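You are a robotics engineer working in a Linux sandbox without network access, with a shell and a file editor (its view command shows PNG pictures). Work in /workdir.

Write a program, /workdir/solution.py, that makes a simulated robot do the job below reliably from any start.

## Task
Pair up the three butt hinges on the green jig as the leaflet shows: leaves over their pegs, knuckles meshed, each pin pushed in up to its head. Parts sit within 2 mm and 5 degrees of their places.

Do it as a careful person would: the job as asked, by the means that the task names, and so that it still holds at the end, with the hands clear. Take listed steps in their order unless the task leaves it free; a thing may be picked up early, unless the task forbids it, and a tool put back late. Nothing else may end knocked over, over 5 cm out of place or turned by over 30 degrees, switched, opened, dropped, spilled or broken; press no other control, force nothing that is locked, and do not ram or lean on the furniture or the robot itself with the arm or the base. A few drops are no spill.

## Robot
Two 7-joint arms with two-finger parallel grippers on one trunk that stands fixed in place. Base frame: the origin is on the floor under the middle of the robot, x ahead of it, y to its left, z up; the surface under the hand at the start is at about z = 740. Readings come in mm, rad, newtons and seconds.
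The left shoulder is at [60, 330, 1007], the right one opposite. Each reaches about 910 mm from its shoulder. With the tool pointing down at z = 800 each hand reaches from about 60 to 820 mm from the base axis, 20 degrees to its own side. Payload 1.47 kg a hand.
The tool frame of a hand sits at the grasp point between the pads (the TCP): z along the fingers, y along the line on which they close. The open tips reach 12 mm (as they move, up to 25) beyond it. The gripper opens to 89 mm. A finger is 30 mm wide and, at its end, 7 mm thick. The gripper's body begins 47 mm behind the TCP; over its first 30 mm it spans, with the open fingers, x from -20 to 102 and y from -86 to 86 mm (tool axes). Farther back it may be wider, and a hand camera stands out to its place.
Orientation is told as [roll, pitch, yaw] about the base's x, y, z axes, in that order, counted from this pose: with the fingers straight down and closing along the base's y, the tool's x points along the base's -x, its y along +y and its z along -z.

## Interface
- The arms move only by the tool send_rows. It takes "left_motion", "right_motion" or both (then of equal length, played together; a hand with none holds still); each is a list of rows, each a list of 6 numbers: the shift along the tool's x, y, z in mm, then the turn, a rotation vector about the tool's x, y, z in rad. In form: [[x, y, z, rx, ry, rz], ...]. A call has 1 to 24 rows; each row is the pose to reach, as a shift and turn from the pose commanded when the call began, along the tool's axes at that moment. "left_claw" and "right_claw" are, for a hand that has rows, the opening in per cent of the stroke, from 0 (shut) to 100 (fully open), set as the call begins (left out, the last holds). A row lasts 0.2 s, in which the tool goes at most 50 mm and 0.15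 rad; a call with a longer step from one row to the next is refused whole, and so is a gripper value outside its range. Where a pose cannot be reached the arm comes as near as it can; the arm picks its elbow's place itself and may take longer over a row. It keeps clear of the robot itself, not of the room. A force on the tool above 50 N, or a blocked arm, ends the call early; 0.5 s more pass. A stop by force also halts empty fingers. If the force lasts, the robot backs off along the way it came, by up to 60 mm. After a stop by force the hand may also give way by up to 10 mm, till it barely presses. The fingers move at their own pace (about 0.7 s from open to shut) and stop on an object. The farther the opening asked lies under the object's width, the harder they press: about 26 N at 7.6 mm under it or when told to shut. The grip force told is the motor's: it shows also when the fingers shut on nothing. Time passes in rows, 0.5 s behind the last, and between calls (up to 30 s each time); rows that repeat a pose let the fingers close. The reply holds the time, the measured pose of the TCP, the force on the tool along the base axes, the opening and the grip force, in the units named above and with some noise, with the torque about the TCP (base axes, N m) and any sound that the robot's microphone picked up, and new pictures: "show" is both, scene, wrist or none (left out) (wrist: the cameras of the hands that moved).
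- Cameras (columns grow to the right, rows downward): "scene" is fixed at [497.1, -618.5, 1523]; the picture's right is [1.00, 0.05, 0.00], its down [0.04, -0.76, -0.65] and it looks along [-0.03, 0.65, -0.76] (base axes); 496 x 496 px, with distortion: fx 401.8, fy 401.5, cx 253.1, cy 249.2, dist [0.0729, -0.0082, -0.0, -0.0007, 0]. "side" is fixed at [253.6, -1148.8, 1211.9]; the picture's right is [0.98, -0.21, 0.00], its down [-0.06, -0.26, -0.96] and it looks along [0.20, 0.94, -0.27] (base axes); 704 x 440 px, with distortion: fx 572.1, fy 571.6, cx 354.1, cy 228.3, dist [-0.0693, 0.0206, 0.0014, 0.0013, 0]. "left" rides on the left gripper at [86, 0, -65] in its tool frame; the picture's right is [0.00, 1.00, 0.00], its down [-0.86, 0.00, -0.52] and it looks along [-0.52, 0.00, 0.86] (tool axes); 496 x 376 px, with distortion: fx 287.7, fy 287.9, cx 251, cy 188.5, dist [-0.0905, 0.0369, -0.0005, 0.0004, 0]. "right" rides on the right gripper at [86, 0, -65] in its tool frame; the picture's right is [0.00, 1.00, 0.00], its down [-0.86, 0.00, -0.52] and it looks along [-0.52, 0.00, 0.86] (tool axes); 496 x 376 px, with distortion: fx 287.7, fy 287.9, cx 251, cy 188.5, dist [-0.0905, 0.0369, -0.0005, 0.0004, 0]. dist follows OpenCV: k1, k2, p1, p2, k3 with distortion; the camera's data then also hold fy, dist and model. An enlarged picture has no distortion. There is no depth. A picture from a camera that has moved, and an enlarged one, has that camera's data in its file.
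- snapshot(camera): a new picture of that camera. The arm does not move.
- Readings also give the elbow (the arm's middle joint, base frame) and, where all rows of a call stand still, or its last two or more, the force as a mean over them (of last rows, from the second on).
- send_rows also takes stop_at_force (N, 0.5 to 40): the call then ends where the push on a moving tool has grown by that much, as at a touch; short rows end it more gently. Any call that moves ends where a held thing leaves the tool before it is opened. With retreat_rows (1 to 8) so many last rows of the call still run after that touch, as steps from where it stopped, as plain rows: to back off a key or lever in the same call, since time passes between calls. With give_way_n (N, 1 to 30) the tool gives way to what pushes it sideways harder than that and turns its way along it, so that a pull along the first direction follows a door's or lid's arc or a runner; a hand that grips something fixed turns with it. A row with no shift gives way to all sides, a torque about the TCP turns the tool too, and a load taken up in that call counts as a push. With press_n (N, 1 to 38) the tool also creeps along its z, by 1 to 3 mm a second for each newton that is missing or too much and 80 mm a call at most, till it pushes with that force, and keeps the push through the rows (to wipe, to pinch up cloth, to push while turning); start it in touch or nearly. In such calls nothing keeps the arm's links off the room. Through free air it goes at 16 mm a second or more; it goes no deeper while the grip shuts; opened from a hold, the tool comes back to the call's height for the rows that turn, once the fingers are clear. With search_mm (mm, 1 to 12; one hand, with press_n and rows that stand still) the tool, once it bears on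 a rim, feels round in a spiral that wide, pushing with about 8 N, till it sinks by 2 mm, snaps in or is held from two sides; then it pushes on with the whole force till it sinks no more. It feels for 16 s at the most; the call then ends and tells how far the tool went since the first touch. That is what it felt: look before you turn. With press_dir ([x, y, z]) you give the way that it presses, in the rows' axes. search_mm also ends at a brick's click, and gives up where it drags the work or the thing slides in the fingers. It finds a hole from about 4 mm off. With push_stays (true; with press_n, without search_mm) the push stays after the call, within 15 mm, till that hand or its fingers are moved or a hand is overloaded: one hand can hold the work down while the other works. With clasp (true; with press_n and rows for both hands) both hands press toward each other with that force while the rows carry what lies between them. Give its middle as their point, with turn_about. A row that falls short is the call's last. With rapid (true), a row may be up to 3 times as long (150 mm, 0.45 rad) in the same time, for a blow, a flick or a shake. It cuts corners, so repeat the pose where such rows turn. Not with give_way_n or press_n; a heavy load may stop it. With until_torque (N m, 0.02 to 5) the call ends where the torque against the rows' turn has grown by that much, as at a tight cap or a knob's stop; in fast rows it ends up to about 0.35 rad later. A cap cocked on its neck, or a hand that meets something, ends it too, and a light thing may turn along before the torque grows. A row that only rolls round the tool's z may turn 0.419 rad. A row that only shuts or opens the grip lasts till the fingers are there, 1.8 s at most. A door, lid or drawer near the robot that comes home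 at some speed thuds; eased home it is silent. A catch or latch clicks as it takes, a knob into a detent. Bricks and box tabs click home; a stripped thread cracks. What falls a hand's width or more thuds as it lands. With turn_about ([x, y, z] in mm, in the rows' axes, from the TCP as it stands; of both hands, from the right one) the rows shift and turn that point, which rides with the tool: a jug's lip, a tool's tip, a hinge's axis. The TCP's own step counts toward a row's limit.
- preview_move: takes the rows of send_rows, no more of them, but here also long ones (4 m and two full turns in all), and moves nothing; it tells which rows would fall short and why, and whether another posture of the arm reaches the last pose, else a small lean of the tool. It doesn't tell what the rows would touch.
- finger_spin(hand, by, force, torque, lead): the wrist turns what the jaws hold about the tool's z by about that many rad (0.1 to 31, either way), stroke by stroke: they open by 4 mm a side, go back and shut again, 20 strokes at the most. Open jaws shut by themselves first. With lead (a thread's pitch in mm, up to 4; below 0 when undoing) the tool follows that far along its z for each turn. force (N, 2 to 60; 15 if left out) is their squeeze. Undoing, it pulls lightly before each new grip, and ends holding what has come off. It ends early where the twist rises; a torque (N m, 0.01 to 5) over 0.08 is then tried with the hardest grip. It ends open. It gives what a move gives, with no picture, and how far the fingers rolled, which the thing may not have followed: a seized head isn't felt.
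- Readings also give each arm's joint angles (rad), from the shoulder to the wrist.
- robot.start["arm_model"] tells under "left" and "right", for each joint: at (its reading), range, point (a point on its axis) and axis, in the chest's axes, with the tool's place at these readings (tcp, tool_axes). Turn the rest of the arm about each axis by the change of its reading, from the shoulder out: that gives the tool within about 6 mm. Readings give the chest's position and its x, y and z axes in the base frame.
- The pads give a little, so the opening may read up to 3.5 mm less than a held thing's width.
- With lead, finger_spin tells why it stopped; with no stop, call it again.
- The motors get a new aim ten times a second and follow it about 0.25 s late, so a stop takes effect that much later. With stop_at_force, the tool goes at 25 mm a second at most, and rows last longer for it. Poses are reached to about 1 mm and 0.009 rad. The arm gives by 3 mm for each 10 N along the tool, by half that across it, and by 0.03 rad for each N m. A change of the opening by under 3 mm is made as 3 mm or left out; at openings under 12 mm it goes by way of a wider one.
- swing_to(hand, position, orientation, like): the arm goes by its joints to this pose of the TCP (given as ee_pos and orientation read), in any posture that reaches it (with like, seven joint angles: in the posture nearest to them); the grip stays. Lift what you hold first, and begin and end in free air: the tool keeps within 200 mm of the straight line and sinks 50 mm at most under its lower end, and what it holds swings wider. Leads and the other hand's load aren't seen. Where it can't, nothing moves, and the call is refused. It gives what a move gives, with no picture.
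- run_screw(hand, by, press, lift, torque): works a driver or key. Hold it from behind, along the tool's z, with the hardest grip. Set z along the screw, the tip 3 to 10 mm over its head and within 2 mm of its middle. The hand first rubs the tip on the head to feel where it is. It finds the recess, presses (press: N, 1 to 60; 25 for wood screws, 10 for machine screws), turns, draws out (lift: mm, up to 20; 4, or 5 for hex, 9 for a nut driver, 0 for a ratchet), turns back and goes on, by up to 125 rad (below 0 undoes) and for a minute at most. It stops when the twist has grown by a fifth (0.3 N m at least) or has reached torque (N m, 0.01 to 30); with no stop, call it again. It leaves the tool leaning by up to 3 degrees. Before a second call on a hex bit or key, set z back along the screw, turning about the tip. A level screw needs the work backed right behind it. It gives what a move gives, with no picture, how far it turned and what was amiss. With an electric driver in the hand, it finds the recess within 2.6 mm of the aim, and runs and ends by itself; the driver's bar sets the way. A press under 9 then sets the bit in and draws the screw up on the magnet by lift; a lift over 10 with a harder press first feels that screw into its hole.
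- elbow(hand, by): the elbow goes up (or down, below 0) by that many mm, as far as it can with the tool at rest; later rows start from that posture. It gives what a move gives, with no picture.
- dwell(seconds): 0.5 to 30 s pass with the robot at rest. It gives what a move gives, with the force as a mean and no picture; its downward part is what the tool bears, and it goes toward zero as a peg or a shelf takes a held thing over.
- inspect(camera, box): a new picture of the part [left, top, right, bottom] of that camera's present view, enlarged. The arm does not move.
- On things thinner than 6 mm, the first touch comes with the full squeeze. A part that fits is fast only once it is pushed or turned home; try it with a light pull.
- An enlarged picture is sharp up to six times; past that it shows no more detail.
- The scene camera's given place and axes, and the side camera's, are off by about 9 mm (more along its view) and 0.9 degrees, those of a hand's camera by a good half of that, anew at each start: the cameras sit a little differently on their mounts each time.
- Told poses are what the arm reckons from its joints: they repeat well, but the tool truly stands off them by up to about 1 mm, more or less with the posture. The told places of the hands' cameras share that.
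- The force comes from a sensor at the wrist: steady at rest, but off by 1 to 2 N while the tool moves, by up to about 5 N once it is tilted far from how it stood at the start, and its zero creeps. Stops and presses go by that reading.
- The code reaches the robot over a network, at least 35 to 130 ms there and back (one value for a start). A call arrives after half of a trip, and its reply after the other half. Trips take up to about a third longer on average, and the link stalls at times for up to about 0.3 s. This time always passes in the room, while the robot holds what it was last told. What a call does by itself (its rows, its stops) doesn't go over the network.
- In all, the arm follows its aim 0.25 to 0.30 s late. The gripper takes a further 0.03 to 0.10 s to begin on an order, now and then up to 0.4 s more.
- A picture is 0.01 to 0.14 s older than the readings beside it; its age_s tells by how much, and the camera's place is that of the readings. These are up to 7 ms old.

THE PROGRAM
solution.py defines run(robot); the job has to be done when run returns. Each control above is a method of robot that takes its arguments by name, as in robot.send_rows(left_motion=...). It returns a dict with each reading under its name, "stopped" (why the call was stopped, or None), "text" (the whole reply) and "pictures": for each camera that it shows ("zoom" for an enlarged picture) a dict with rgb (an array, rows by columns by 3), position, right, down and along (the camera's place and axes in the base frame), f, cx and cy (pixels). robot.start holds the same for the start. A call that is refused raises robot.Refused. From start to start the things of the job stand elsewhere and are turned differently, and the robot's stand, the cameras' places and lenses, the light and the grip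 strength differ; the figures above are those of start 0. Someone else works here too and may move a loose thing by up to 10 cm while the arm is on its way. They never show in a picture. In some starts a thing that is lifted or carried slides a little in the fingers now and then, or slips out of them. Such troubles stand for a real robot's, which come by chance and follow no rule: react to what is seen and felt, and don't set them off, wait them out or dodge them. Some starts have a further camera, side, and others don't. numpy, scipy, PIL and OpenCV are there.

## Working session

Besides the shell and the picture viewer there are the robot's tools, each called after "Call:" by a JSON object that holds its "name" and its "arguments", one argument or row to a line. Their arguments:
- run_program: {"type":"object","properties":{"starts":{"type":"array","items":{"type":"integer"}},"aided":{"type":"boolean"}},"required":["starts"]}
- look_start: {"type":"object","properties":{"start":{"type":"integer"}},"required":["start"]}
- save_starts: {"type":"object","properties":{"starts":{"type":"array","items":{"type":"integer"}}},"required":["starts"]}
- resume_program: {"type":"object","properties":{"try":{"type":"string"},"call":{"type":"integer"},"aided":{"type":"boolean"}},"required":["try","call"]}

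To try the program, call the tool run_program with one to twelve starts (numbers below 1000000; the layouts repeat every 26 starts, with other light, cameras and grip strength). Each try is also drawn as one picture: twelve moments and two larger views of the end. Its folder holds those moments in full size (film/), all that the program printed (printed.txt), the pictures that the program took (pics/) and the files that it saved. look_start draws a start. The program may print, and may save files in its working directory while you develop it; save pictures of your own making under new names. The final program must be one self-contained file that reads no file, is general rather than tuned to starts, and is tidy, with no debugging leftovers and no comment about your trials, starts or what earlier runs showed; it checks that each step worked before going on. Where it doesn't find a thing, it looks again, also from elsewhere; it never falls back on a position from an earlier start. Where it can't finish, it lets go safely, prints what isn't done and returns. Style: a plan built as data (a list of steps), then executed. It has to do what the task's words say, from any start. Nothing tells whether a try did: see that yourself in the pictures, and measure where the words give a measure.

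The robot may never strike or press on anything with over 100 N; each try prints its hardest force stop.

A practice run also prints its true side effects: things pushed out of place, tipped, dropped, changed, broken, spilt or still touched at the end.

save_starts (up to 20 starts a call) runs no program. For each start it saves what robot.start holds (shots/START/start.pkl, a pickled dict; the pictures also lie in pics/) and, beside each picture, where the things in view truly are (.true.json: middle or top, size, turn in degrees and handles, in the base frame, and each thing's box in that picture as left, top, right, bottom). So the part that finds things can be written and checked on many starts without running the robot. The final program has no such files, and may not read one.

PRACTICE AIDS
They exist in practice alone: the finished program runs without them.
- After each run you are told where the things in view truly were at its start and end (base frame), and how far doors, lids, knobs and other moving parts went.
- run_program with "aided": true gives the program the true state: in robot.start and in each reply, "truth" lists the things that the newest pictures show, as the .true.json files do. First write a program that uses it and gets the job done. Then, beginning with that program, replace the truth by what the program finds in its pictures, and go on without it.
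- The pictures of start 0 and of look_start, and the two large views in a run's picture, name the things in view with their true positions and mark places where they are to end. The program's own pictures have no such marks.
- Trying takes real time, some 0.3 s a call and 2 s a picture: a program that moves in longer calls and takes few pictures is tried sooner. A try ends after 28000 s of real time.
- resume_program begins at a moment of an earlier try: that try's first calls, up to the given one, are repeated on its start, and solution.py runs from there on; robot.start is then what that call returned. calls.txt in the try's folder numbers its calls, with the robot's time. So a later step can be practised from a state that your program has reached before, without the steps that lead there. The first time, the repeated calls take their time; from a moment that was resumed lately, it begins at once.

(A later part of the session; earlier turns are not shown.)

```bash
cd /workdir; cat src/a_geometry.py src/b_arm.py
```

```text
"""Pair up three butt hinges on the green jig.

The hand cameras find the jig and the parts by fitting edge models to their
pictures. Each part is picked up, measured in the fingers, brought to its
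place and checked there. Lengths are in mm, angles in rad, forces in N.
"""
import math
from collections import Counter
from contextlib import suppress
from dataclasses import dataclass, replace
from functools import cached_property, lru_cache
from itertools import product
from operator import itemgetter

import cv2
import numpy as np
from scipy.optimize import least_squares
from scipy.spatial import ConvexHull
from scipy.spatial.transform import Rotation

# ---------------------------------------------------------------- frames

inv = np.linalg.inv
norm = np.linalg.norm


def frame(position=(0, 0, 0), turn=(0, 0, 0)):
    """4 x 4 pose from a position and a rotation vector."""
    pose = np.eye(4)
    pose[:3, :3] = Rotation.from_rotvec(turn).as_matrix()
    pose[:3, 3] = position
    return pose


def shift(x=0.0, y=0.0, z=0.0):
    return frame((x, y, z))


def turn(x=0.0, y=0.0, z=0.0):
    return frame(turn=(x, y, z))


def six(pose):
    """Position and rotation vector of a pose."""
    return np.r_[pose[:3, 3], Rotation.from_matrix(pose[:3, :3]).as_rotvec()]


def apply(pose, points):
    return np.asarray(points, float) @ pose[:3, :3].T + pose[:3, 3]


def heading(pose):
    return math.atan2(pose[1, 0], pose[0, 0])


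def lifted(pose, height):
    return shift(z=height) @ pose


def leaning(lean, yaw=0.0, roll=0.0):
    """Tool axes with the camera ahead and the fingers `lean` forward of straight down."""
    return turn(z=yaw) @ turn(x=roll) @ turn(y=-lean) @ turn(x=math.pi)


# ---------------------------------------------------------------- shapes

FAR = 30.0              # distances beyond this are not told apart


def block(xs, ys, zs):
    return np.array([(x, y, z) for x in xs for y in ys for z in zs], float)


def lathe(origin, axis, profile, sides=24):
    """Corners of a turned body; the profile lists (place along the axis, radius)."""
    angles = 2 * np.pi * np.arange(sides) / sides
    rings = [np.c_[np.full(sides, at), r * np.cos(angles), r * np.sin(angles)] for at, r in profile]
    return np.roll(np.vstack(rings), axis, axis=1) + origin


class Solid:
    """A convex body."""

    def __init__(self, corners):
        self.corners = np.asarray(corners, float)
        self.hull = ConvexHull(self.corners)
        self.planes = np.unique(self.hull.equations.round(6), axis=0)
        self.middle = (self.corners.min(0) + self.corners.max(0)) / 2
        self.radius = norm(self.corners - self.middle, axis=1).max()

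    def edges(self):
        """Each edge as its two ends and the normals of its two faces."""
        normals = self.hull.equations[:, :3]
        for i, neighbours in enumerate(self.hull.neighbors):
            for k, j in enumerate(neighbours):
                if j > i and normals[i] @ normals[j] < 0.9999:
                    a, b = self.corners[np.delete(self.hull.simplices[i], k)]
                    yield a, b, normals[i], normals[j]

    def hides(self, points, eye):
        """Which points the body hides from the eye."""
        rays, to_middle = eye - points, self.middle - points
        along = np.clip((rays * to_middle).sum(1) / (rays * rays).sum(1), 0, 1)
        near = norm(to_middle - along[:, None] * rays, axis=1) < self.radius
        depth = -0.12 - points[near] @ self.planes[:, :3].T - self.planes[:, 3]
        rate = rays[near] @ self.planes[:, :3].T + 1e-9
        crossing = depth / rate
        hidden = np.zeros(len(points), bool)
        hidden[near] = (np.where(rate < 0, crossing, 0).max(1).clip(0)
                        < np.where(rate > 0, crossing, 1).min(1).clip(None, 1))
        return hidden

    def distance(self, points):
        """Lower bound of the nearest point's distance from the body; negative inside."""
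        near = points[norm(points - self.middle, axis=1) < self.radius + FAR]
        return (near @ self.planes[:, :3].T + self.planes[:, 3]).max(1).min(initial=FAR)


class Model:
    """Convex bodies and the sampled edges by which a picture shows them.

    `rims` are circles (middle, axis, side they face, radius); `bulk` are
    bodies that hide things but whose own edges are not looked for. `cue` tells how
    an edge shows: as a step in colour, as one in hue alone (where highlights would be
    false edges) or as a ridge. A `slim` model is placed by its axis and its ends.
    """

    def __init__(self, bodies, rims=(), bulk=(), spacing=1.5, cue="colour", slim=False):
        self.cue = cue
        self.solids = [Solid(corners) for corners in bodies]
        lines = [edge for solid in self.solids for edge in solid.edges()]
        self.solids += [Solid(corners) for corners in bulk]
        for middle, axis, side, radius in rims:
            circle, normal = lathe(middle, axis, [(0, radius)]), side * np.eye(3)[axis]
            lines += [(a, b, normal, normal) for a, b in zip(circle, np.roll(circle, 1, 0))]
        rows = []
        for a, b, one, other in lines:
            length = norm(b - a)
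            count = math.ceil(length / spacing)
            sharp = one is other or (one @ other < 0.7 and cue == "colour")
            rows += [np.r_[a + (b - a) * (i + 0.5) / count, (b - a) / length, one, other, sharp,
                           math.sqrt(length / count / spacing)] for i in range(count)]
        rows = np.array(rows)
        self.points, self.tangents, *self.normals = np.hsplit(rows[:, :12], 4)
        self.sharp, self.weights = rows[:, 12] > 0, rows[:, 13]
        self.anchors = self.points * (1, 0, 0) if slim else self.points
        self.corners = np.vstack([solid.corners for solid in self.solids])
        self.middle = (self.corners.min(0) + self.corners.max(0)) / 2
        self.radius = norm(self.corners - self.middle, axis=1).max()

    def hides(self, points, eye):
        return np.any([solid.hides(points, eye) for solid in self.solids], axis=0)

    def distance(self, other, pose):
        """How near the edges and corners of another model, placed in this one's frame, come to it."""
        points = apply(pose, np.vstack([other.points, other.corners]))
        return min(solid.distance(points) for solid in self.solids)

    def outline(self, eye):
        """Indices of the edge samples that show from the eye."""
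        one, other = (((eye - self.points) * normal).sum(1) > 0 for normal in self.normals)
        index = np.flatnonzero((one != other) | (self.sharp & one))
        return index[~self.hides(self.points[index], eye)]


def underside(model, pose):
    """Height of a model's lowest corner."""
    return apply(pose, model.corners)[:, 2].min()


# ---------------------------------------------------------------- the things of the job

BENCH_Z = 740.0
RAIL_HEIGHT = 22.0      # the racks hold the parts so high above the bench
BLOCK_HEIGHT = 34.0     # the jig's blocks carry the leaves so high
PEG_HEIGHT = 6.6
PLATE = 3.0             # thickness of a leaf
KNUCKLE = 6.0           # radius of a knuckle, and the height of its bore
SHANK, HEAD = 3.0, 6.5  # radii of a pin
HEAD_LENGTH = 13.0


@dataclass(frozen=True)
class Hinge:
    """The jig's frame: on the bench under the front end of the middle hinge, x along the pins."""
    finish: str
    length: float
    width: float        # of a leaf, from the pin's axis to its outer edge
    station: float      # y of its axis on the jig

    @property
    def leaves(self):
        return Part(self, 1), Part(self, -1)

    def holes(self, side):
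        """(x, y) of a leaf's screw holes, from the middle of the hinge."""
        x = self.length / 2 - (10 if side > 0 else 20)
        return [(end * x, side * (self.width - 13)) for end in (-1, 1)]

    def knuckles(self, side):
        """From and to where a leaf's knuckles run along the axis."""
        pitch, end = self.length / 5, self.length / 2
        return [(max(-end, (k - 0.5) * pitch + 0.5 - (k == -2)), min(end, (k + 0.5) * pitch - 0.5 + (k == 2)))
                for k in ((-2, 0, 2) if side > 0 else (-1, 1))]


HINGES = (Hinge("steel", 100, 38, 98), Hinge("brass", 88, 35, 0), Hinge("black", 76, 32, -98))


@dataclass(frozen=True)
class Part:
    """A leaf (side +1: three knuckles, plate to the left; -1: two knuckles) or a pin (side 0).

    A leaf's frame lies under the middle of its knuckles' axis, a pin's on its axis under the head.
    """
    hinge: Hinge
    side: int

    def __str__(self):
        return f"{self.hinge.finish} {('pin', 'three-knuckle leaf', 'two-knuckle leaf')[self.side]}"

    @property
    def is_pin(self):
        return self.side == 0

    @property
    def other_leaf(self):
        return Part(self.hinge, -self.side)

    @property
    def seat(self):
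        """Where the part belongs, in the jig's frame."""
        if self.is_pin:
            return shift(0, self.hinge.station, BLOCK_HEIGHT + KNUCKLE)
        return shift(self.hinge.length / 2, self.hinge.station, BLOCK_HEIGHT)

    @property
    def racked(self):
        """How it lies on its rack, over the base's origin."""
        return shift(z=BENCH_Z + RAIL_HEIGHT + SHANK * self.is_pin)

    @property
    def flat(self):
        """How it lies on the bare bench."""
        if self.is_pin:
            return shift(z=BENCH_Z + HEAD) @ turn(y=(HEAD - SHANK) / self.hinge.length)
        return shift(z=BENCH_Z)

    @property
    def tilts(self):
        """Ways of lying that look alike from above: for a leaf, on a slope to either side, and upside down."""
        if self.is_pin:
            return [np.eye(4)]
        middle = shift(*self.model.middle)
        return [middle @ turn(x=roll) @ turn(y=over) @ inv(middle) for over in (0, math.pi) for roll in (0, 0.4, -0.4)]

    def middle(self, pose):
        return apply(pose, self.model.middle)

    @property
    @lru_cache(maxsize=None)
    def rack(self):
        """The stretch of rack under it, in its frame."""
        x, y, _ = self.model.middle
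        half, floor = 25 if self.is_pin else 36, BENCH_Z - self.racked[2, 3]
        x += 38 - self.hinge.length / 2 if self.is_pin else 0
        rails = [block((x + end * 22, x + end * 30), (y - half, y + half), (floor + 9.5, 0)) for end in (-1, 1)]
        return Model(rails + [block((x - 41, x + 41), (y - half, y + half), (floor, floor + 9.5))], spacing=3)

    @property
    @lru_cache(maxsize=None)
    def centre_line(self):
        """Of a pin's shank."""
        return Model([lathe((0, 0, 0), 0, [(10, 0.02), (self.hinge.length - 8, 0.02)], 4)], cue="ridge")

    @property
    @lru_cache(maxsize=None)
    def model(self):
        length, width, side = self.hinge.length, self.hinge.width, self.side
        if self.is_pin:
            return Model([lathe((0, 0, 0), 0, [(-HEAD_LENGTH, 4.5), (-11.6, HEAD), (-1, HEAD), (0, 5.5)]),
                          lathe((0, 0, 0), 0, [(-1, SHANK), (length - 4.7, SHANK), (length - 1, 1.4)])],
                         cue="colour" if self.hinge.finish == "black" else "hue", slim=True)
        spans = self.hinge.knuckles(side)
        plate = block((-length / 2, length / 2), (7 * side, width * side), (0, PLATE))
        knuckles = [lathe((0, 0, KNUCKLE), 0, [(a, KNUCKLE), (b, KNUCKLE)]) for a, b in spans]
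        rims = [((x, y, PLATE), 2, 1, 4.1) for x, y in self.hinge.holes(side)]
        rims += [((x, y, 0), 2, -1, 2.7) for x, y in self.hinge.holes(side)]
        tabs = [block(span, (2 * side, 8 * side), (0, PLATE)) for span in spans]
        return Model([plate] + knuckles, rims, tabs)


def jig_model():
    bodies = [block((0.2, 119.4), (-149.5, 149.5), (0, 10.1))]
    for hinge in HINGES:
        y, half, end = hinge.station, hinge.width - 7.1, hinge.length
        bodies.append(block((1.05, end - 0.15), (y - half, y + half), (10.1, BLOCK_HEIGHT)))
        bodies.append(block((end + 1.15, end + 8.9), (y - 5.9, y + 5.9), (10.1, 45.9)))
        bodies += [lathe((end / 2 + x, y + across, BLOCK_HEIGHT), 2,
                         [(0, 2.35), (2.4, 2.35), (PEG_HEIGHT, 0.86)], 16)
                   for x, across in hinge.holes(1) + hinge.holes(-1)]
    return Model(bodies, spacing=2.5)


JIG = jig_model()
LEAFLET = Model([np.vstack([block((145, 400), (-220, 220), (0,)), block((290, 400), (-220, 220), (220,))])], spacing=10)
PARTS = [Part(hinge, side) for hinge in HINGES for side in (1, -1, 0)]

# ---------------------------------------------------------------- the hand

STROKE = 88.9
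CAMERA = shift(86.3, 0, -64.7) @ turn(y=-0.543) @ turn(z=math.pi / 2)
PALM = Model([block((-20, 102), (-60, 60), (-47, -77)), block((-42, 42), (-50, 50), (-77, -200))], spacing=8)
WRIST_OFFSET, WRIST_TO_TCP = 76.0, 247.0


def fingertip(gap):
    """How far the fingers reach beyond the TCP; they swing on links of 55 mm."""
    return math.sqrt(55 ** 2 - (gap / 2 - 9) ** 2) - 30.5


def slab(half_width, ys, top, tip, corner):
    """A finger's plate with a rounded end."""
    arc = [(half_width - corner * (1 - math.cos(a)), tip - corner * (1 - math.sin(a)))
           for a in np.linspace(0, math.pi / 2, 6)]
    return np.array([(s * x, y, z) for x, z in arc + [(half_width, top)] for s in (1, -1) for y in ys])


@lru_cache(maxsize=64)
def hand_model(gap):
    """The fingers and their links in the tool's frame."""
    tip, y = fingertip(gap), gap / 2
    finger = [slab(15, (y, y + 2), tip - 40, tip - 1, 2.5), slab(16, (y + 2, y + 7), tip - 42, tip, 3)]
    links = block((-13, 13), (y + 1, y + 21), (tip - 37, tip - 50)), block((-13, 13), (y, y + 45), (tip - 65,))
    bulk = [slab(9, (y + 7, y + 15), tip - 42, tip - 5, 7), np.vstack(links)]
    finger, bulk = (bodies + [body * (1, -1, 1) for body in bodies] for bodies in (finger, bulk))
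    return Model(finger, bulk=bulk, spacing=1.0)


# ---------------------------------------------------------------- the arm's kinematics

class Kinematics:
    """One arm as a chain of joint axes, used to choose postures with the elbow up."""

    def __init__(self, model, chest):
        self.at = np.array(model["at"])
        self.limits = np.array(model["range"]).T
        self.axes = np.array(model["axis"])
        self.points = np.array(model["point"]) + chest
        self.tool = frame(np.array(model["tcp"]) + chest)
        self.tool[:3, :3] = Rotation.from_matrix(np.array(model["tool_axes"]).T).as_matrix()
        self.shoulder = self.points[0]

    def forward(self, angles):
        """The tool's pose, and a point on each joint's axis."""
        pose, points = np.eye(4), []
        rotations = Rotation.from_rotvec(self.axes * (angles - self.at)[:, None]).as_matrix()
        for point, rotation in zip(self.points, rotations):
            points.append(apply(pose, point))
            step = np.eye(4)
            step[:3, :3], step[:3, 3] = rotation, point - rotation @ point
            pose = pose @ step
        return pose @ self.tool, np.array(points)

    def stretch(self, pose):
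        """Distance from the shoulder to the wrist with the tool at this pose."""
        x, y, z = apply(inv(pose), self.shoulder)
        return math.hypot(math.hypot(x, y) - WRIST_OFFSET, z + WRIST_TO_TCP)

    def posture(self, pose):
        """Joint angles for the pose with the elbow up, or None.

        Where the tool leans far forward, the right elbow goes outward so that the wrist stays bent.
        The left elbow comes no nearer to the wall than its shoulder or its hand.
        """
        x, y = pose[:2, 3] - self.shoulder[:2]
        sense = self.axes[0, 2]
        bearing, out = math.atan2(y, x) * sense, sense > 0 and pose[0, 2] > 0.55
        roll = bearing - heading(pose) * sense + 1.2 * out
        liked = np.array([bearing, 0.2, 0.4 * out, 2.0, -1.2 * out, 0.8, math.remainder(roll, 2 * math.pi)])
        lowest, highest = self.limits[0] + 0.1, self.limits[1] - 0.1
        lowest[5] = 0.2 if out else lowest[5]

        def errors(angles):
            now, points = self.forward(angles)
            beyond = max(0, points[3, 1] - max(abs(self.shoulder[1]), pose[1, 3]))
            off = six(inv(pose) @ now) * np.repeat((0.1, 30), 3)
            return np.r_[off, (angles - liked)[[2, 4]] * (1, 0.3), 0.03 * beyond]

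        first = liked.clip(lowest + 0.1, highest - 0.1)
        found = least_squares(errors, first, bounds=(lowest, highest), ftol=1e-3, max_nfev=60)
        return found.x if norm(found.fun[:6]) < 0.3 else None

    def dip(self, start, end, corners):
        """How far corners that ride with the tool sink under both ends of the way from one posture to another."""
        heights = [apply(self.forward(angles)[0], corners)[:, 2].min() for angles in np.linspace(start, end, 12)]
        return min(heights[0], heights[-1]) - min(heights)
```

```bash
cd /workdir; cat src/c_vision.py src/d_search.py src/e_motion.py
```

```text
# ---------------------------------------------------------------- fitting models to pictures

def ramp(values, low, high):
    return np.clip((values - low) / (high - low), 0, 1)


def standing_out(colours, ground):
    """How clearly colours differ from a ground; in brightness alone it takes more than a shadow."""
    change = 100 * np.log((colours + 40.0) / (ground + 40.0))
    return ramp(norm(change - 0.85 * change.mean(-1, keepdims=True), axis=-1), 4, 10)


class View:
    """A hand camera's picture, freed of distortion.

    `mount` leads from the camera's told place to its true one; `backdrop` is an earlier view from the same place.
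    """

    def __init__(self, picture, gap, mount, backdrop=None):
        self.hand, self.backdrop = hand_model(round(gap * 4) / 4), backdrop
        self.told = frame(picture["position"])
        self.told[:3, :3] = Rotation.from_matrix(np.c_[picture["right"], picture["down"], picture["along"]]).as_matrix()
        self.remount(mount)
        self.lens = np.array([[picture["f"], 0, picture["cx"]],
                              [0, picture.get("fy", picture["f"]), picture["cy"]], [0, 0, 1]])
        self.size = picture["rgb"].shape[1::-1]
        maps = cv2.initUndistortRectifyMap(self.lens, np.array(picture.get("dist", np.zeros(5))), None,
                                           self.lens, self.size, cv2.CV_32FC1)
        image = cv2.remap(picture["rgb"].astype(np.float32), *maps, cv2.INTER_CUBIC, borderMode=cv2.BORDER_REPLICATE)
        self.image = cv2.GaussianBlur(image.clip(0, 255), (0, 0), 0.7)
        logs = 100 * np.log(self.image + 40)
        self.hues = logs - logs.mean(2, keepdims=True)

    def remount(self, mount):
        self.camera, self.from_tool = self.told @ mount, inv(CAMERA @ mount)

    def pixels(self, points):
        """Where points given in the camera's frame appear."""
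        rays = points @ self.lens.T
        return rays[:, :2] / rays[:, 2:].clip(1, None)

    def contains(self, pixels, margin=3):
        return ((pixels > margin) & (pixels < np.array(self.size) - 1 - margin)).all(1)

    def sight(self, model, pose, sought=True):
        """A sighting of a model whose pose in the base frame is what `pose()` gives."""
        from_base = inv(self.camera)
        return Sighting(self, model, lambda: from_base @ pose(), sought)

    def sight_hand(self):
        return Sighting(self, self.hand, lambda: self.from_tool, sought=False)

    @cached_property
    def ridges(self):
        """Brightest along the middle of bands, as wide as an enlarged pin, that are new since the backdrop."""
        around = cv2.medianBlur(self.image.astype(np.uint8), 41)
        before = self.backdrop.image * np.median((self.image + 1) / (self.backdrop.image + 1))
        odd = np.minimum(standing_out(self.image, around), standing_out(self.image, before))
        return 10 * cv2.GaussianBlur(odd, (0, 0), 3.5).astype(np.float32)

    def edges_near(self, pixels, normals, radius, cue):
        """Offset along each normal to the likeliest edge or ridge, and its contrast over the grain."""
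        image = {"colour": self.image, "hue": self.hues}[cue] if cue != "ridge" else self.ridges
        steps = np.arange(-radius - 1, radius + 1.1, 0.5)
        line = pixels[:, None] + steps[:, None] * normals[:, None]
        along = normals[:, None, ::-1] * (-1, 1)
        profile = np.mean([cv2.remap(image, (line + k * along).astype(np.float32), None, cv2.INTER_LINEAR,
                                     borderMode=cv2.BORDER_REPLICATE) for k in (-1.5, 0, 1.5)], axis=0)
        if cue == "ridge":
            slope = profile[:, 1:-1]
        else:
            grain = 0.3 + np.median(norm(image[1::8] - image[:-1:8], axis=2))
            slope = norm(profile[:, 2:] - profile[:, :-2], axis=2) / grain
        before, here, after, steps = slope[:, :-2], slope[:, 1:-1], slope[:, 2:], steps[2:-2]
        peaks = here * ((here > before) & (here >= after))
        best = np.arange(len(pixels)), (np.sqrt(peaks) * np.exp(-0.8 * (steps / radius) ** 2)).argmax(1)
        fine = (before - after)[best] / np.minimum((before - 2 * here + after)[best], -1e-6)
        return steps[best[1]] + 0.25 * fine.clip(-1, 1), peaks[best]


class Unknown:
    """A pose to be fitted: a first guess, and how far off it may be along and about its axes."""

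    def __init__(self, guess, shifts, turns):
        self.guess, self.offset = guess, np.zeros(6)
        self.spread = np.r_[np.broadcast_to(shifts, 3), np.broadcast_to(turns, 3)]
        self.pose = guess

    def move(self, step):
        self.offset = self.offset + step
        self.pose = self.guess @ frame(self.offset[:3], self.offset[3:])


@dataclass
class Sighting:
    """A model in a picture; `place()` gives its pose in the camera's frame."""
    view: View
    model: Model
    place: callable
    sought: bool = True     # otherwise it only hides what lies behind it
    reach: float = 99.0     # its edges are never looked for farther off, in pixels
    support: float = 0.0    # share of its edges that the picture bears out
    shown: float = 0.0      # share of its edges that are in view

    def measure(self, others, radius):
        """Edge samples in view: indices, their normals in the picture, offsets found, weights."""
        pose = self.place()
        index = outline = self.model.outline(inv(pose)[:3, 3])
        index = index[self.view.contains(self.view.pixels(apply(pose, self.model.points[index])))]
        for other in others:
            if other is not self and other.view is self.view:
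                to_other = inv(other.place())
                index = index[~other.model.hides(apply(to_other @ pose, self.model.points[index]), to_other[:3, 3])]
        self.shown, self.support = len(index) / len(outline), 0.0
        if len(index) < 8:
            return None
        points = self.model.points[index]
        pixels = self.view.pixels(apply(pose, points))
        along = self.view.pixels(apply(pose, points + 0.01 * self.model.tangents[index])) - pixels
        length = norm(along, axis=1)
        normals = along[:, ::-1] * (-1, 1) / length[:, None]
        radius = min(radius, self.reach) * (3 if self.model.cue == "ridge" else 1)
        offsets, contrast = self.view.edges_near(pixels, normals, radius, self.model.cue)
        weights = self.model.weights[index] ** 2 * np.minimum(length / length.mean(), 1)
        self.support = np.average((abs(offsets) < 0.9) & (contrast > 1.5), weights=weights)
        weights = weights * (contrast / 5).clip(0, 1) ** 2 / (1 + (3 * offsets / radius) ** 2) ** 2
        return index, normals, offsets, weights


def fit(sightings, unknowns, radii=(8, 6, 4, 3, 2, 2)):
    """Move the unknowns until the models' edges lie on those of the pictures."""
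    spread = np.concatenate([unknown.spread for unknown in unknowns])
    for radius in radii:
        matrix = np.eye(len(spread))
        vector = -np.concatenate([unknown.offset for unknown in unknowns]) / spread
        for sighting in sightings:
            if not sighting.sought or not (samples := sighting.measure(sightings, radius)):
                continue
            index, normals, offsets, weights = samples
            points = sighting.model.anchors[index]
            pixels, columns = sighting.view.pixels(apply(sighting.place(), points)), []
            for unknown in unknowns:
                for nudge in np.diag(unknown.spread / 1000):
                    unknown.move(nudge)
                    moves = sighting.view.pixels(apply(sighting.place(), points)) - pixels
                    columns.append(1000 * (moves * normals).sum(1))
                    unknown.move(-nudge)
            jacobian = np.array(columns)
            matrix += (jacobian * weights) @ jacobian.T
            vector += (jacobian * weights) @ offsets
        for unknown, step in zip(unknowns, (np.linalg.solve(matrix, vector) * spread).reshape(-1, 6)):
            unknown.move(step)


def shift_by_fingers(views):
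    """The camera's shift on its mount that best lays the fingers' outlines on the edges of some pictures."""
    shifts = np.array(list(product(np.arange(-15, 15.1, 0.75), repeat=2)))
    layers = [np.c_[shifts, np.full(len(shifts), z)] for z in range(-22, 23, 2)]
    scores = np.zeros((len(layers), len(shifts)))
    for view in views:
        index = view.hand.outline(CAMERA[:3, 3])[::3]
        points = apply(inv(CAMERA), view.hand.points[index])
        along = view.pixels(points + 0.01 * view.hand.tangents[index] @ CAMERA[:3, :3]) - view.pixels(points)
        normals = along[:, ::-1] * (-1, 1) / norm(along, axis=1, keepdims=True)
        slopes = np.dstack(np.gradient(cv2.GaussianBlur(np.log(view.image.mean(2) + 20), (0, 0), 1.2))[::-1])
        for layer, score in zip(layers, scores):
            pixels = view.pixels((points - layer[:, None]).reshape(-1, 3)).reshape(len(layer), -1, 2)
            across = (cv2.remap(slopes, pixels.astype(np.float32), None, cv2.INTER_LINEAR) * normals).sum(2)
            score += np.sqrt(abs(across)).mean(1)
    return shift(*np.vstack(layers)[scores.argmax()])


def fit_mount(views, mount, jig):
    """(support of the jig, that of the fingers, camera's mount, jig's pose) from guesses of the last two.

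    All pictures but the first show the fingers well.
    """
    mount, jig = Unknown(mount, 5, 0.012), Unknown(jig, (15, 15, 0.5), (0.001, 0.001, 0.05))
    slips = [Unknown(np.eye(4), 0.6, 0.002) for _ in views]
    jigs = [Sighting(view, JIG, lambda view=view, slip=slip: inv(view.told @ slip.pose @ mount.pose) @ jig.pose)
            for view, slip in zip(views, slips)]
    hands = [Sighting(view, view.hand, lambda: inv(CAMERA @ mount.pose), view is not views[0], 3) for view in views]
    fit(hands, [mount], (3, 2))
    fit(jigs + hands, [jig], (10, 8))
    fit(jigs + hands, [mount, jig] + slips, (8, 7, 6, 5, 4, 3, 3, 2, 2))
    return *(np.mean([seen.support for seen in some]) for some in (jigs, hands[1:])), mount.pose, jig.pose

# ---------------------------------------------------------------- finding things by their colour

UNSEEN = 0.3            # the tint taken for places that a picture does not show
ALL_YAWS = np.arange(72) * math.pi / 36


def silhouette(shape, outlines):
    """Mask of the convex hulls of some sets of pixels."""
    mask = np.zeros(shape, np.uint8)
    for pixels in outlines:
        cv2.fillConvexPoly(mask, cv2.convexHull((16 * pixels).astype(np.int32)), 255, cv2.LINE_AA, 4)
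    return mask.astype(np.float32) / 255


def wood_colour(view):
    """Log colour of the bench, which fills most of a picture taken from high up."""
    return np.median(np.log(view.image + 10).reshape(-1, 3), axis=0)


def tint(view, wood, name, known):
    """How much each pixel looks like a finish, the jig's green or plain grey; fingers and known things are blanked."""
    red, green, blue = np.moveaxis(np.log(view.image + 10) - wood, 2, 0)
    yellow, pale = 2 * green - red - blue, blue - red
    plain = ramp(yellow, 0.25, 0.1)
    grey, glare = plain * ramp(pale, 0.1, 0.28), 0.7 * ramp(view.image[..., 1], 215, 245)
    values = {"green": ramp(green - red, 0.3, 0.45),
              "grey": ramp(pale, 0.1, 0.28),
              "steel": np.maximum(grey * ramp(green, -0.9, 0.1), glare),
              "brass": np.maximum(ramp(yellow, 0.1, 0.28) * ramp(pale, 0.25, 0.05), glare),
              "black": np.maximum(grey * ramp(green, 0.6, -0.1),
                                  0.6 * plain * ramp(pale, -0.08, 0.12) * ramp(green, -0.1, -0.35))}[name]
    blanked = [(view.hand, view.from_tool, 7)] + [(model, inv(view.camera) @ pose, 1) for model, pose in known]
    for model, pose, rim in blanked:
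        outlines = [view.pixels(apply(pose, solid.corners)) for solid in model.solids]
        covered = cv2.dilate(silhouette(red.shape, outlines), np.ones((rim, rim)))
        values = values * (1 - covered) + UNSEEN * covered
    return values.astype(np.float32)


class Plan:
    """The tint that some pictures show, laid on a level plane; rows run along y, columns along x."""

    def __init__(self, views, wood, name, height, cells=560, known=()):
        cameras = [view.camera for view in views]
        centre = np.mean([pose[:3, 3] + pose[:3, 2] * (height - pose[2, 3]) / pose[2, 2] for pose in cameras], axis=0)
        self.step = max(1.0, (cameras[0][2, 3] - height) / views[0].lens[0, 0])
        self.origin = centre[:2] - cells / 2 * self.step
        to_base = np.array([[self.step, 0, self.origin[0]], [0, self.step, self.origin[1]], [0, 0, height], [0, 0, 1]])
        self.values = np.mean([
            cv2.warpPerspective(tint(view, wood, name, known), view.lens @ inv(view.camera)[:3] @ to_base,
                                (cells, cells), flags=cv2.INTER_LINEAR | cv2.WARP_INVERSE_MAP, borderValue=UNSEEN)
            for view in views], axis=0)

    def matches(self, model, rest, yaws=ALL_YAWS, count=1):
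        """The best (score, pose) of a model that lies as at `rest`, but shifted and turned on the plane."""
        rest = shift(*-apply(rest, model.middle)[:2]) @ rest
        half, scores = int(model.radius / self.step) + 6, []
        for yaw in yaws:
            inside = silhouette((2 * half + 1,) * 2, [apply(turn(z=yaw) @ rest, solid.corners)[:, :2] / self.step + half
                                                      for solid in model.solids])
            around = cv2.dilate(inside, np.ones((9, 9))) - inside
            scores.append(cv2.filter2D(self.values, -1, inside / inside.sum() - 1.5 * around / around.sum()))
        scores, found = np.array(scores), []
        best = scores.max(0)
        for _ in range(count):
            _, score, _, (u, v) = cv2.minMaxLoc(best)
            place = shift(*self.origin + self.step * np.array([u, v])) @ turn(z=yaws[scores[:, v, u].argmax()])
            found.append((score, place @ rest))
            cv2.circle(best, (u, v), int(25 / self.step), 0, -1)
        return found


def match_jig(view, wood):
    plan = Plan([view], wood, "green", BENCH_Z + 12)
    return plan.matches(JIG, shift(z=BENCH_Z), np.linspace(-0.2, 0.2, 17))[0]


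def match_part(views, wood, part, rest, count=1, cells=560, known=()):
    plan = Plan(views, wood, part.hinge.finish, apply(rest, part.model.points)[:, 2].mean(), cells, known)
    return plan.matches(part.model, rest, count=count)


def sticking_out(view, pin, seat):
    """How far something that differs from the bench on both sides reaches out from the mouth of a pin's hinge."""
    reach = np.arange(1.0, pin.hinge.length + 25)
    lines = [view.pixels(apply(inv(view.camera) @ seat, block(-reach, (y,), (0,)))) for y in (-11, 11, -1.5, 0, 1.5)]
    left, right, *middle = cv2.remap(view.image, np.float32(lines), None, cv2.INTER_LINEAR)
    values = np.minimum(standing_out(np.array(middle), left), standing_out(np.array(middle), right)).mean(0)
    return np.r_[0, np.cumsum(values - 0.6)].argmax()


def wall_beside(view, wood, jig):
    """The y at which the bench ends on the left, or at which the picture of it does."""
    plan = Plan([view], wood, "grey", BENCH_Z)
    ys = plan.origin[1] + plan.step * np.arange(len(plan.values))
    greyness = np.median(plan.values[:, 230:380], axis=1)
    return ys[(ys > jig[1, 3] + 280) & (greyness > 0.9 * UNSEEN)].min(initial=ys[-1])


# ---------------------------------------------------------------- one arm with its hand and camera

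class Setback(Exception):
    """A step did not work and has to be tried anew."""


TOOL_AT_ZERO = np.diag([-1.0, 1.0, -1.0])
MOST_ROWS = 24
PARKED = 340.0          # the idle hand waits so far to its side of the jig
MOST_ACROSS = 150.0     # and the working one comes no farther over to that side


class Arm:
    """Moves one arm and takes its pictures. Poses are those that its camera's told place implies."""

    def __init__(self, robot, name, side):
        self.robot, self.name, self.side = robot, name, side
        self.kinematics = Kinematics(robot.start["arm_model"][name], np.array(robot.start["chest position"]))
        self.mount = np.eye(4)      # from the camera's told place to its true one
        self.bias = np.eye(4)       # from the tool's reading to its pose
        self.picture_size = None
        self.wood = None            # the bench's colour in its camera
        self.jig = None             # the jig's pose as this arm sees it
        self.note(robot.start)

    def note(self, reply):
        self.reading = frame(reply[self.name + "_ee_pos"])
        self.reading[:3, :3] = Rotation.from_euler("xyz", reply[self.name + "_orientation"]).as_matrix() @ TOOL_AT_ZERO
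        self.angles = np.array(reply[self.name + "_joint angles"])
        self.gap = reply[self.name + "_finger_gap"]
        self.stopped = reply.get("stopped")

    @property
    def pose(self):
        return self.reading @ self.bias

    def look(self):
        view = View(self.robot.snapshot(camera=self.name)["pictures"][self.name], self.gap, self.mount)
        self.bias, self.picture_size = inv(self.reading) @ view.told @ inv(CAMERA), view.size
        return view

    def look_closer(self, backdrop=None):
        """The middle of the camera's view, enlarged."""
        box = [quarters * length // 4 for quarters in (1, 3) for length in self.picture_size]
        picture = self.robot.inspect(camera=self.name, box=box)["pictures"]["zoom"]
        return View(picture, self.gap, self.mount, backdrop)

    def send(self, poses, gap=None, force=None):
        call = {self.name + "_motion": [six(inv(self.reading) @ pose @ inv(self.bias)).tolist() for pose in poses]}
        if gap is not None:
            call[self.name + "_claw"] = float(np.clip(100 * gap / STROKE, 0, 100))
        if force is not None:
            call["stop_at_force"] = force
        self.note(self.robot.send_rows(**call))
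        return not self.stopped and norm((self.pose - poses[-1])[:3, 3]) < 8

    def move(self, *poses, step=40, settle=2, gap=None, force=None):
        """Go straight through the poses, `step` mm a row; with `force`, up to a touch. Tells whether it got there."""
        path = []
        for start, end in zip((self.pose,) + poses, poses):
            leg = six(inv(start) @ end)
            count = math.ceil(max(norm(leg[:3]) / step, norm(leg[3:]) / 0.11, 1))
            path += [start @ frame(*np.split(leg * (i + 1) / count, 2)) for i in range(count)]
        path += path[-1:] * settle
        return all(self.send(path[first:first + MOST_ROWS], gap, force) for first in range(0, len(path), MOST_ROWS))

    def set_gap(self, gap):
        self.send([self.pose] * 3, gap)

    def swing(self, pose):
        """Go by the joints into the preferred posture, which rows would not keep; by rows if that is not possible."""
        reading, like = pose @ inv(self.bias), self.kinematics.posture(pose)
        if like is None:
            return self.move(pose)
        orientation = Rotation.from_matrix(reading[:3, :3] @ TOOL_AT_ZERO).as_euler("xyz")
        try:
            self.note(self.robot.swing_to(hand=self.name, position=reading[:3, 3].tolist(),
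                                          orientation=orientation.tolist(), like=like.tolist()))
        except self.robot.Refused:
            return self.move(pose)
        return not self.stopped

    def dip(self, pose, corners):
        """How far corners that ride with the tool would sink in a swing to this pose."""
        like = self.kinematics.posture(pose)
        return math.inf if like is None else self.kinematics.dip(self.angles, like, corners)

    def range_to(self, spot):
        return norm(spot[:2] - self.kinematics.shoulder[:2])

    def across(self, y):
        """How far a y lies beyond the middle of the jig, toward the other arm."""
        return self.side * (self.jig[1, 3] - y)

    def looking_at(self, spot, distance, lean=None, yaw=0.0):
        """The tool's pose that has a spot in the middle of the picture."""
        if lean is None:
            lean = np.interp(self.range_to(spot), (220, 320, 800, 880), (-0.2, 0.25, 0.8, 1.05))
        return shift(*spot) @ leaning(lean, yaw) @ shift(*-apply(CAMERA, (0, 0, distance)))
```

```bash
cd /workdir; cat src/f_grips.py
```

```text
# ---------------------------------------------------------------- grips

SHORT_OF = 12.0         # a pin is lined up with its tip so far from the knuckles
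LEFT_OUT = 10.0         # and let go so far short of home
FREE_DISC = Model([lathe((0, 0, 0), 2, [(1, 72), (8, 72)])], spacing=8)     # the room for laying a part down


@dataclass
class Grip:
    pose: np.ndarray    # of the tool, in the part's frame
    width: float        # of the part between the pads
    spare: float        # how much wider the fingers open


def lowest_corner(corners):
    return corners[corners[:, 2].argmin()]


def leaf_grip(part, lean, roll, spare):
    """Across the leaf, with one pad on a knuckle and the other, which `roll` lowers, on the plate's edge."""
    side, axes = part.side, leaning(lean, roll=-part.side * roll)
    across = -side * axes[:3, 1]
    low, high = KNUCKLE * across[2] - KNUCKLE, side * part.hinge.width * across[1]
    corners = apply(axes, hand_model(round(high - low)).corners)
    lowest = lowest_corner(corners[corners @ across < 0])
    x = -min(2.5 * (1 / math.tan(lean) - math.tan(lean)), 13) if side > 0 else 5.3 * math.tan(lean) - 18
    x, z = x - lowest[0], 2.8 - 10 * roll - lowest[2]
    y = ((low + high) / 2 - z * across[2]) / across[1]
    return Grip(shift(x, y, z) @ axes, high - low, spare)


def head_grip(lean, depth, spare):
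    """On a pin's head, from behind, the fingers' lowest corner `depth` under the axis."""
    axes = leaning(lean)
    lowest = lowest_corner(apply(axes, hand_model(round(2 * HEAD)).corners))
    x = -2.5 - min((depth + 0.3) / math.tan(lean), 22)
    return Grip(shift(x - lowest[0], 0, -depth - lowest[2]) @ axes, 2 * HEAD, spare)


def nose_on_head(lean):
    """Not a grip but a touch: the shut fingers' foremost corner behind a pin's head."""
    corners = apply(leaning(lean), hand_model(0).corners)
    x, _, z = corners[corners[:, 0].argmax()]
    return Grip(shift(-HEAD_LENGTH - x, 0, -z) @ leaning(lean), 0, 0)


@lru_cache(maxsize=None)
def fitting_grips(part):
    """The grips with which a part can be put in its place, the better ones first."""
    if part.is_pin:
        leans = 0.75, 0.85, 0.65, 0.55, 0.45
        return [head_grip(lean, depth, spare) for spare, lean, depth in product((10, 5), leans, (8, 4.7))]
    leans = 0.45, 0.35, 0.25, 0.15, 0.55, 0.65, 0.75, 0.85
    return [leaf_grip(part, lean, roll, spare) for spare, roll, lean in product((10, 5), (0.14, 0.04), leans)]


def pinch_points(part, up):
    """Pairs of points that the pads may bear on, for a hand that comes from the direction `up`."""
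    if part.is_pin:
        return [[(x, -r, 0), (x, r, 0)] for x, r in ((-HEAD_LENGTH / 2, HEAD), (20, SHANK), (38, SHANK), (56, SHANK))]
    spans, edge = part.hinge.knuckles(part.side), part.side * part.hinge.width
    across = [[(x, -part.side * KNUCKLE, KNUCKLE), (x, edge, PLATE * (up[2] > 0))] for x in np.mean(spans, axis=1)]
    ends = [[(x, 4.5 * up[1], KNUCKLE + 4.5 * up[2]) for x in span] for span in spans]
    faces = [[(x * part.hinge.length, 0.8 * edge, z) for z in (0, PLATE)] for x in (0, -0.36, 0.36, -0.47, 0.47)]
    whole = [[(x * part.hinge.length, 0.5 * edge, PLATE * (up[2] > 0)) for x in (-0.5, 0.5)]]
    return across + ends + faces + whole * (part.hinge.length + 10 < STROKE)


def pinches(part, lie):
    """Grips of all sorts for lifting a part however it lies, the better ones first."""
    pairs = np.array(pinch_points(part, lie[2, :3]), float)
    for spare, lean, askew, bite, pair, aside, sense in product(
            (10, 5), (0, 0.3, -0.3, 0.6, -0.6), (0, 0.13, -0.13, 0.35, -0.35), (6, 4, 2.3),
            pairs, (0, 11, -11), (1, -1)):
        x, y, z = lie[:3, :3] @ (pair[1] - pair[0]) * sense
        roll = askew - math.atan2(z, math.hypot(x, y))
        if abs(roll) < 0.8:
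            axes = inv(lie) @ shift(*lie[:3, 3]) @ leaning(lean, math.atan2(x, -y), roll)
            xs, ys, zs = apply(inv(axes), pair).T
            width = np.ptp(ys)
            yield Grip(axes @ shift(xs.mean() + aside, ys.mean(), zs.max() + bite - fingertip(width)), width, spare)


def touches(part, lie, way):
    """Not grips but places for the shut fingers behind a part that is to be pushed along a level way."""
    points, hand = apply(lie, part.model.points), hand_model(0)
    rear = points[points @ way < (points @ way).min() + 3]
    for back, lean, point in product((7, 20, 35), (0.15, 0.45, 0.75), rear[rear[:, 2].argsort()[::3]]):
        x, _, z = lowest_corner(apply(leaning(lean), hand.corners))
        pose = shift(*point - back * way - (x, 0, z + 3.5)) @ leaning(lean)
        if Bench.apart(hand, pose, [(part.model, lie)]) > 2:
            yield Grip(inv(lie) @ pose, 0, 0)


def evenness(part, pose):
    """1 for a part that lies level, -1 for a leaf that does so upside down."""
    return math.hypot(*pose[:2, 0]) if part.is_pin else pose[2, 2]


def ways_to_lay(part, grip):
    """The part's axes for each lean of the hand that holds it, from the least to the most even."""
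    ways = [leaning(lean) @ inv(grip.pose) for lean in (-0.3, 0, 0.2, 0.4, 0.6, 0.8, 1.0, 1.15)]
    return sorted(ways, key=lambda pose: evenness(part, pose))


def sets_right(part, grip):
    """Whether the part can be laid down with this grip so that it settles right side up."""
    return evenness(part, ways_to_lay(part, grip)[-1]) > 0.36


def drawn_up(pose, height):
    """The tool's pose raised in the plane of its fingers."""
    way = np.array([0, 0, 1]) - pose[2, 1] * pose[:3, 1]
    return shift(*way * height / way[2]) @ pose


def upright(pose):
    """A pin's pose, rolled about its own axis until its y is level."""
    return pose @ turn(x=-math.atan2(pose[2, 1], pose[2, 2]))


# ---------------------------------------------------------------- what is known of the bench

class Bench:
    """Where things are, and where that leaves room for a hand."""

    def __init__(self):
        self.wall = math.inf    # y of the wall on the left
        self.lies = {}          # where each loose part was last seen
        self.racks = {}         # where each part lay on its rack
        self.handled = set()    # parts that may no longer lie as they came
        self.seated = set()
        self.jammed = set()     # pins that a push did not get home
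        self.failed = []        # poses of the tool at which a grip failed

    def fixtures(self, jig):
        """(model, pose) of the jig and of what is in place on it."""
        return [(JIG, jig)] + [(part.model, jig @ part.seat) for part in PARTS if part in self.seated]

    def mates(self, jig, part):
        """(model, pose) of the parts in place that have the same finish."""
        return [(mate.model, jig @ mate.seat) for mate in PARTS if mate in self.seated and mate.hinge == part.hinge]

    def obstacles(self, jig, part):
        """(model, pose) of everything but the part; places that it has taken since are out of date."""
        lie = self.lies[part]
        at_home = part in self.racks and norm((self.racks[part] - lie)[:3, 3]) < 15
        loose = [(other.model, pose) for other, pose in self.lies.items() if other != part and other not in self.seated]
        racks = [(other.rack, pose) for other, pose in self.racks.items()
                 if other == part or not (at_home and other.side == part.side)]
        return (self.fixtures(jig) + [(LEAFLET, jig)]
                + [thing for thing in loose if self.apart(part.model, lie, [thing]) > -1.4]
                + [thing for thing in racks if self.apart(part.model, lie, [thing]) > -3.5])

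    @staticmethod
    def apart(model, pose, things):
        """How near a model comes to the things; negative where it would overlap one."""
        middle, reach = apply(pose, model.middle), model.radius + FAR
        return min((min(other.distance(model, inv(place) @ pose), model.distance(other, inv(pose) @ place))
                    for other, place in things if norm(apply(place, other.middle) - middle) < other.radius + reach),
                   default=FAR)

    def hand_fits(self, pose, grip, obstacles):
        """Whether the hand has room at this pose, with the fingers as wide as for the grip."""
        for model, margin in ((hand_model(round(grip.width + grip.spare)), 0.6), (PALM, 4)):
            if underside(model, pose) < BENCH_Z + margin - 0.6 or self.apart(model, pose, obstacles) < margin:
                return False
        return True

    def ease(self, arm, pose):
        """0 where the arm cannot take a pose; 1 where it is well off the wall and the other arm, its wrist bent."""
        ahead, outward = pose[0, 2], pose[1, 2] * arm.side
        if ahead < -0.6 or outward > 0.6 or not 200 < arm.kinematics.stretch(pose) < 625:
            return 0.0
        if (angles := arm.kinematics.posture(pose)) is None:
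            return 0.0
        ys = np.r_[arm.kinematics.forward(angles)[1][3:, 1], pose[1, 3]]
        return min(ramp(self.wall - ys[:-1].max(), 65, 105), ramp(MOST_ACROSS - arm.across(ys).max(), -60, 0),
                   ramp(angles[5], -0.8, 0.19))

    def choose(self, arm, part, options, lies):
        """Of the grips for which the hand has room at each of the part's lies, the first of the easiest; or None."""
        obstacles, best = self.obstacles(arm.jig, part), (0.0, None)
        for grip in options:
            poses = [lie @ grip.pose for lie in lies]
            around = obstacles + [(part.model, lies[0])] * (grip.spare > 0)
            failures = sum(norm(six(inv(pose) @ poses[0]) * np.repeat((1, 25), 3)) < 10 for pose in self.failed)
            if failures < 2 and all(self.hand_fits(pose, grip, around) for pose in poses):
                ease = min(self.ease(arm, pose) for pose in poses[:2])
                if ease > best[0] + 0.04:
                    best = ease, grip
                if best[0] > 0.96:
                    break
        return best[1]

    def fitting_grip(self, arm, part):
        """The best grip for picking the part up and putting it in its place, or None."""
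        seat = arm.jig @ part.seat
        if part.is_pin:
            way = [seat @ shift(x=-x) for x in np.linspace(LEFT_OUT, part.hinge.length + SHORT_OF, 4)]
        else:
            way = [lifted(seat, self.release_height(part))]
        return self.choose(arm, part, fitting_grips(part), [self.lies[part]] + way)

    def righting_grip(self, arm, part):
        """The best grip for laying the part down right side up, or None."""
        lie = self.lies[part]
        return self.choose(arm, part, (grip for grip in pinches(part, lie) if sets_right(part, grip)), [lie])

    def any_grip(self, arm, part):
        return self.choose(arm, part, pinches(part, self.lies[part]), [self.lies[part]])

    def way_out(self, arm, part):
        """The tool's poses at the start and end of a push that moves the part along or across its length, or None."""
        lie, obstacles = self.lies[part], self.obstacles(arm.jig, part)
        ways = [turn(z=heading(lie) + quarter * math.pi / 2)[:3, 0] for quarter in range(4)]
        for way in sorted(ways, key=itemgetter(0))[:3]:
            lies = [shift(*way * length) @ lie for length in (0, 55, 18, 36)]
            if min(self.apart(part.model, pose, obstacles) for pose in lies) > -3.5:
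                if touch := self.choose(arm, part, touches(part, lie, way), lies):
                    return lies[0] @ touch.pose, lies[1] @ touch.pose
        return None

    def release_height(self, part):
        """A leaf is let go so far over its seat, to keep the finger off the leaf beside it."""
        return 3.0 if part.other_leaf in self.seated else 0.3

    def clear_place(self, arm, part, grip):
        """A pose for the held part on the bare bench, between the arms and facing ahead as far as can be.

        A leaf that stays upside down gets more room beside its knuckles, for the hand that will turn it over.
        """
        obstacles = self.obstacles(arm.jig, part)

        def is_free(spot):
            return self.apart(FREE_DISC, shift(spot[0], spot[1], BENCH_Z), obstacles) > 0

        spots = sorted(product(range(380, 681, 30), range(-420, 421, 30)), key=lambda spot: math.dist(spot, (500, 0)))
        spots = list(filter(is_free, spots))[:40]
        right = sets_right(part, grip)
        laid = ways_to_lay(part, grip)[-1 if right else 0]
        lowest = min(underside(part.model, laid), underside(hand_model(round(grip.width)), laid @ grip.pose) - 1,
                     underside(PALM, laid @ grip.pose) - 8)
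        laid = turn(z=-heading(laid)) @ shift(*-part.middle(laid)[:2], BENCH_Z - lowest) @ laid
        for yaw, spot in product((0, 0.5, -0.5, 1, -1, 1.6, -1.6, math.pi), spots):
            pose = shift(*spot) @ turn(z=yaw) @ laid
            if ((right or is_free(apply(pose, (0, -90 * part.side, 0))))
                    and self.hand_fits(pose @ grip.pose, grip, obstacles) and self.ease(arm, pose @ grip.pose) > 0.8):
                return pose
        raise Setback("there is no clear place on the bench")
```

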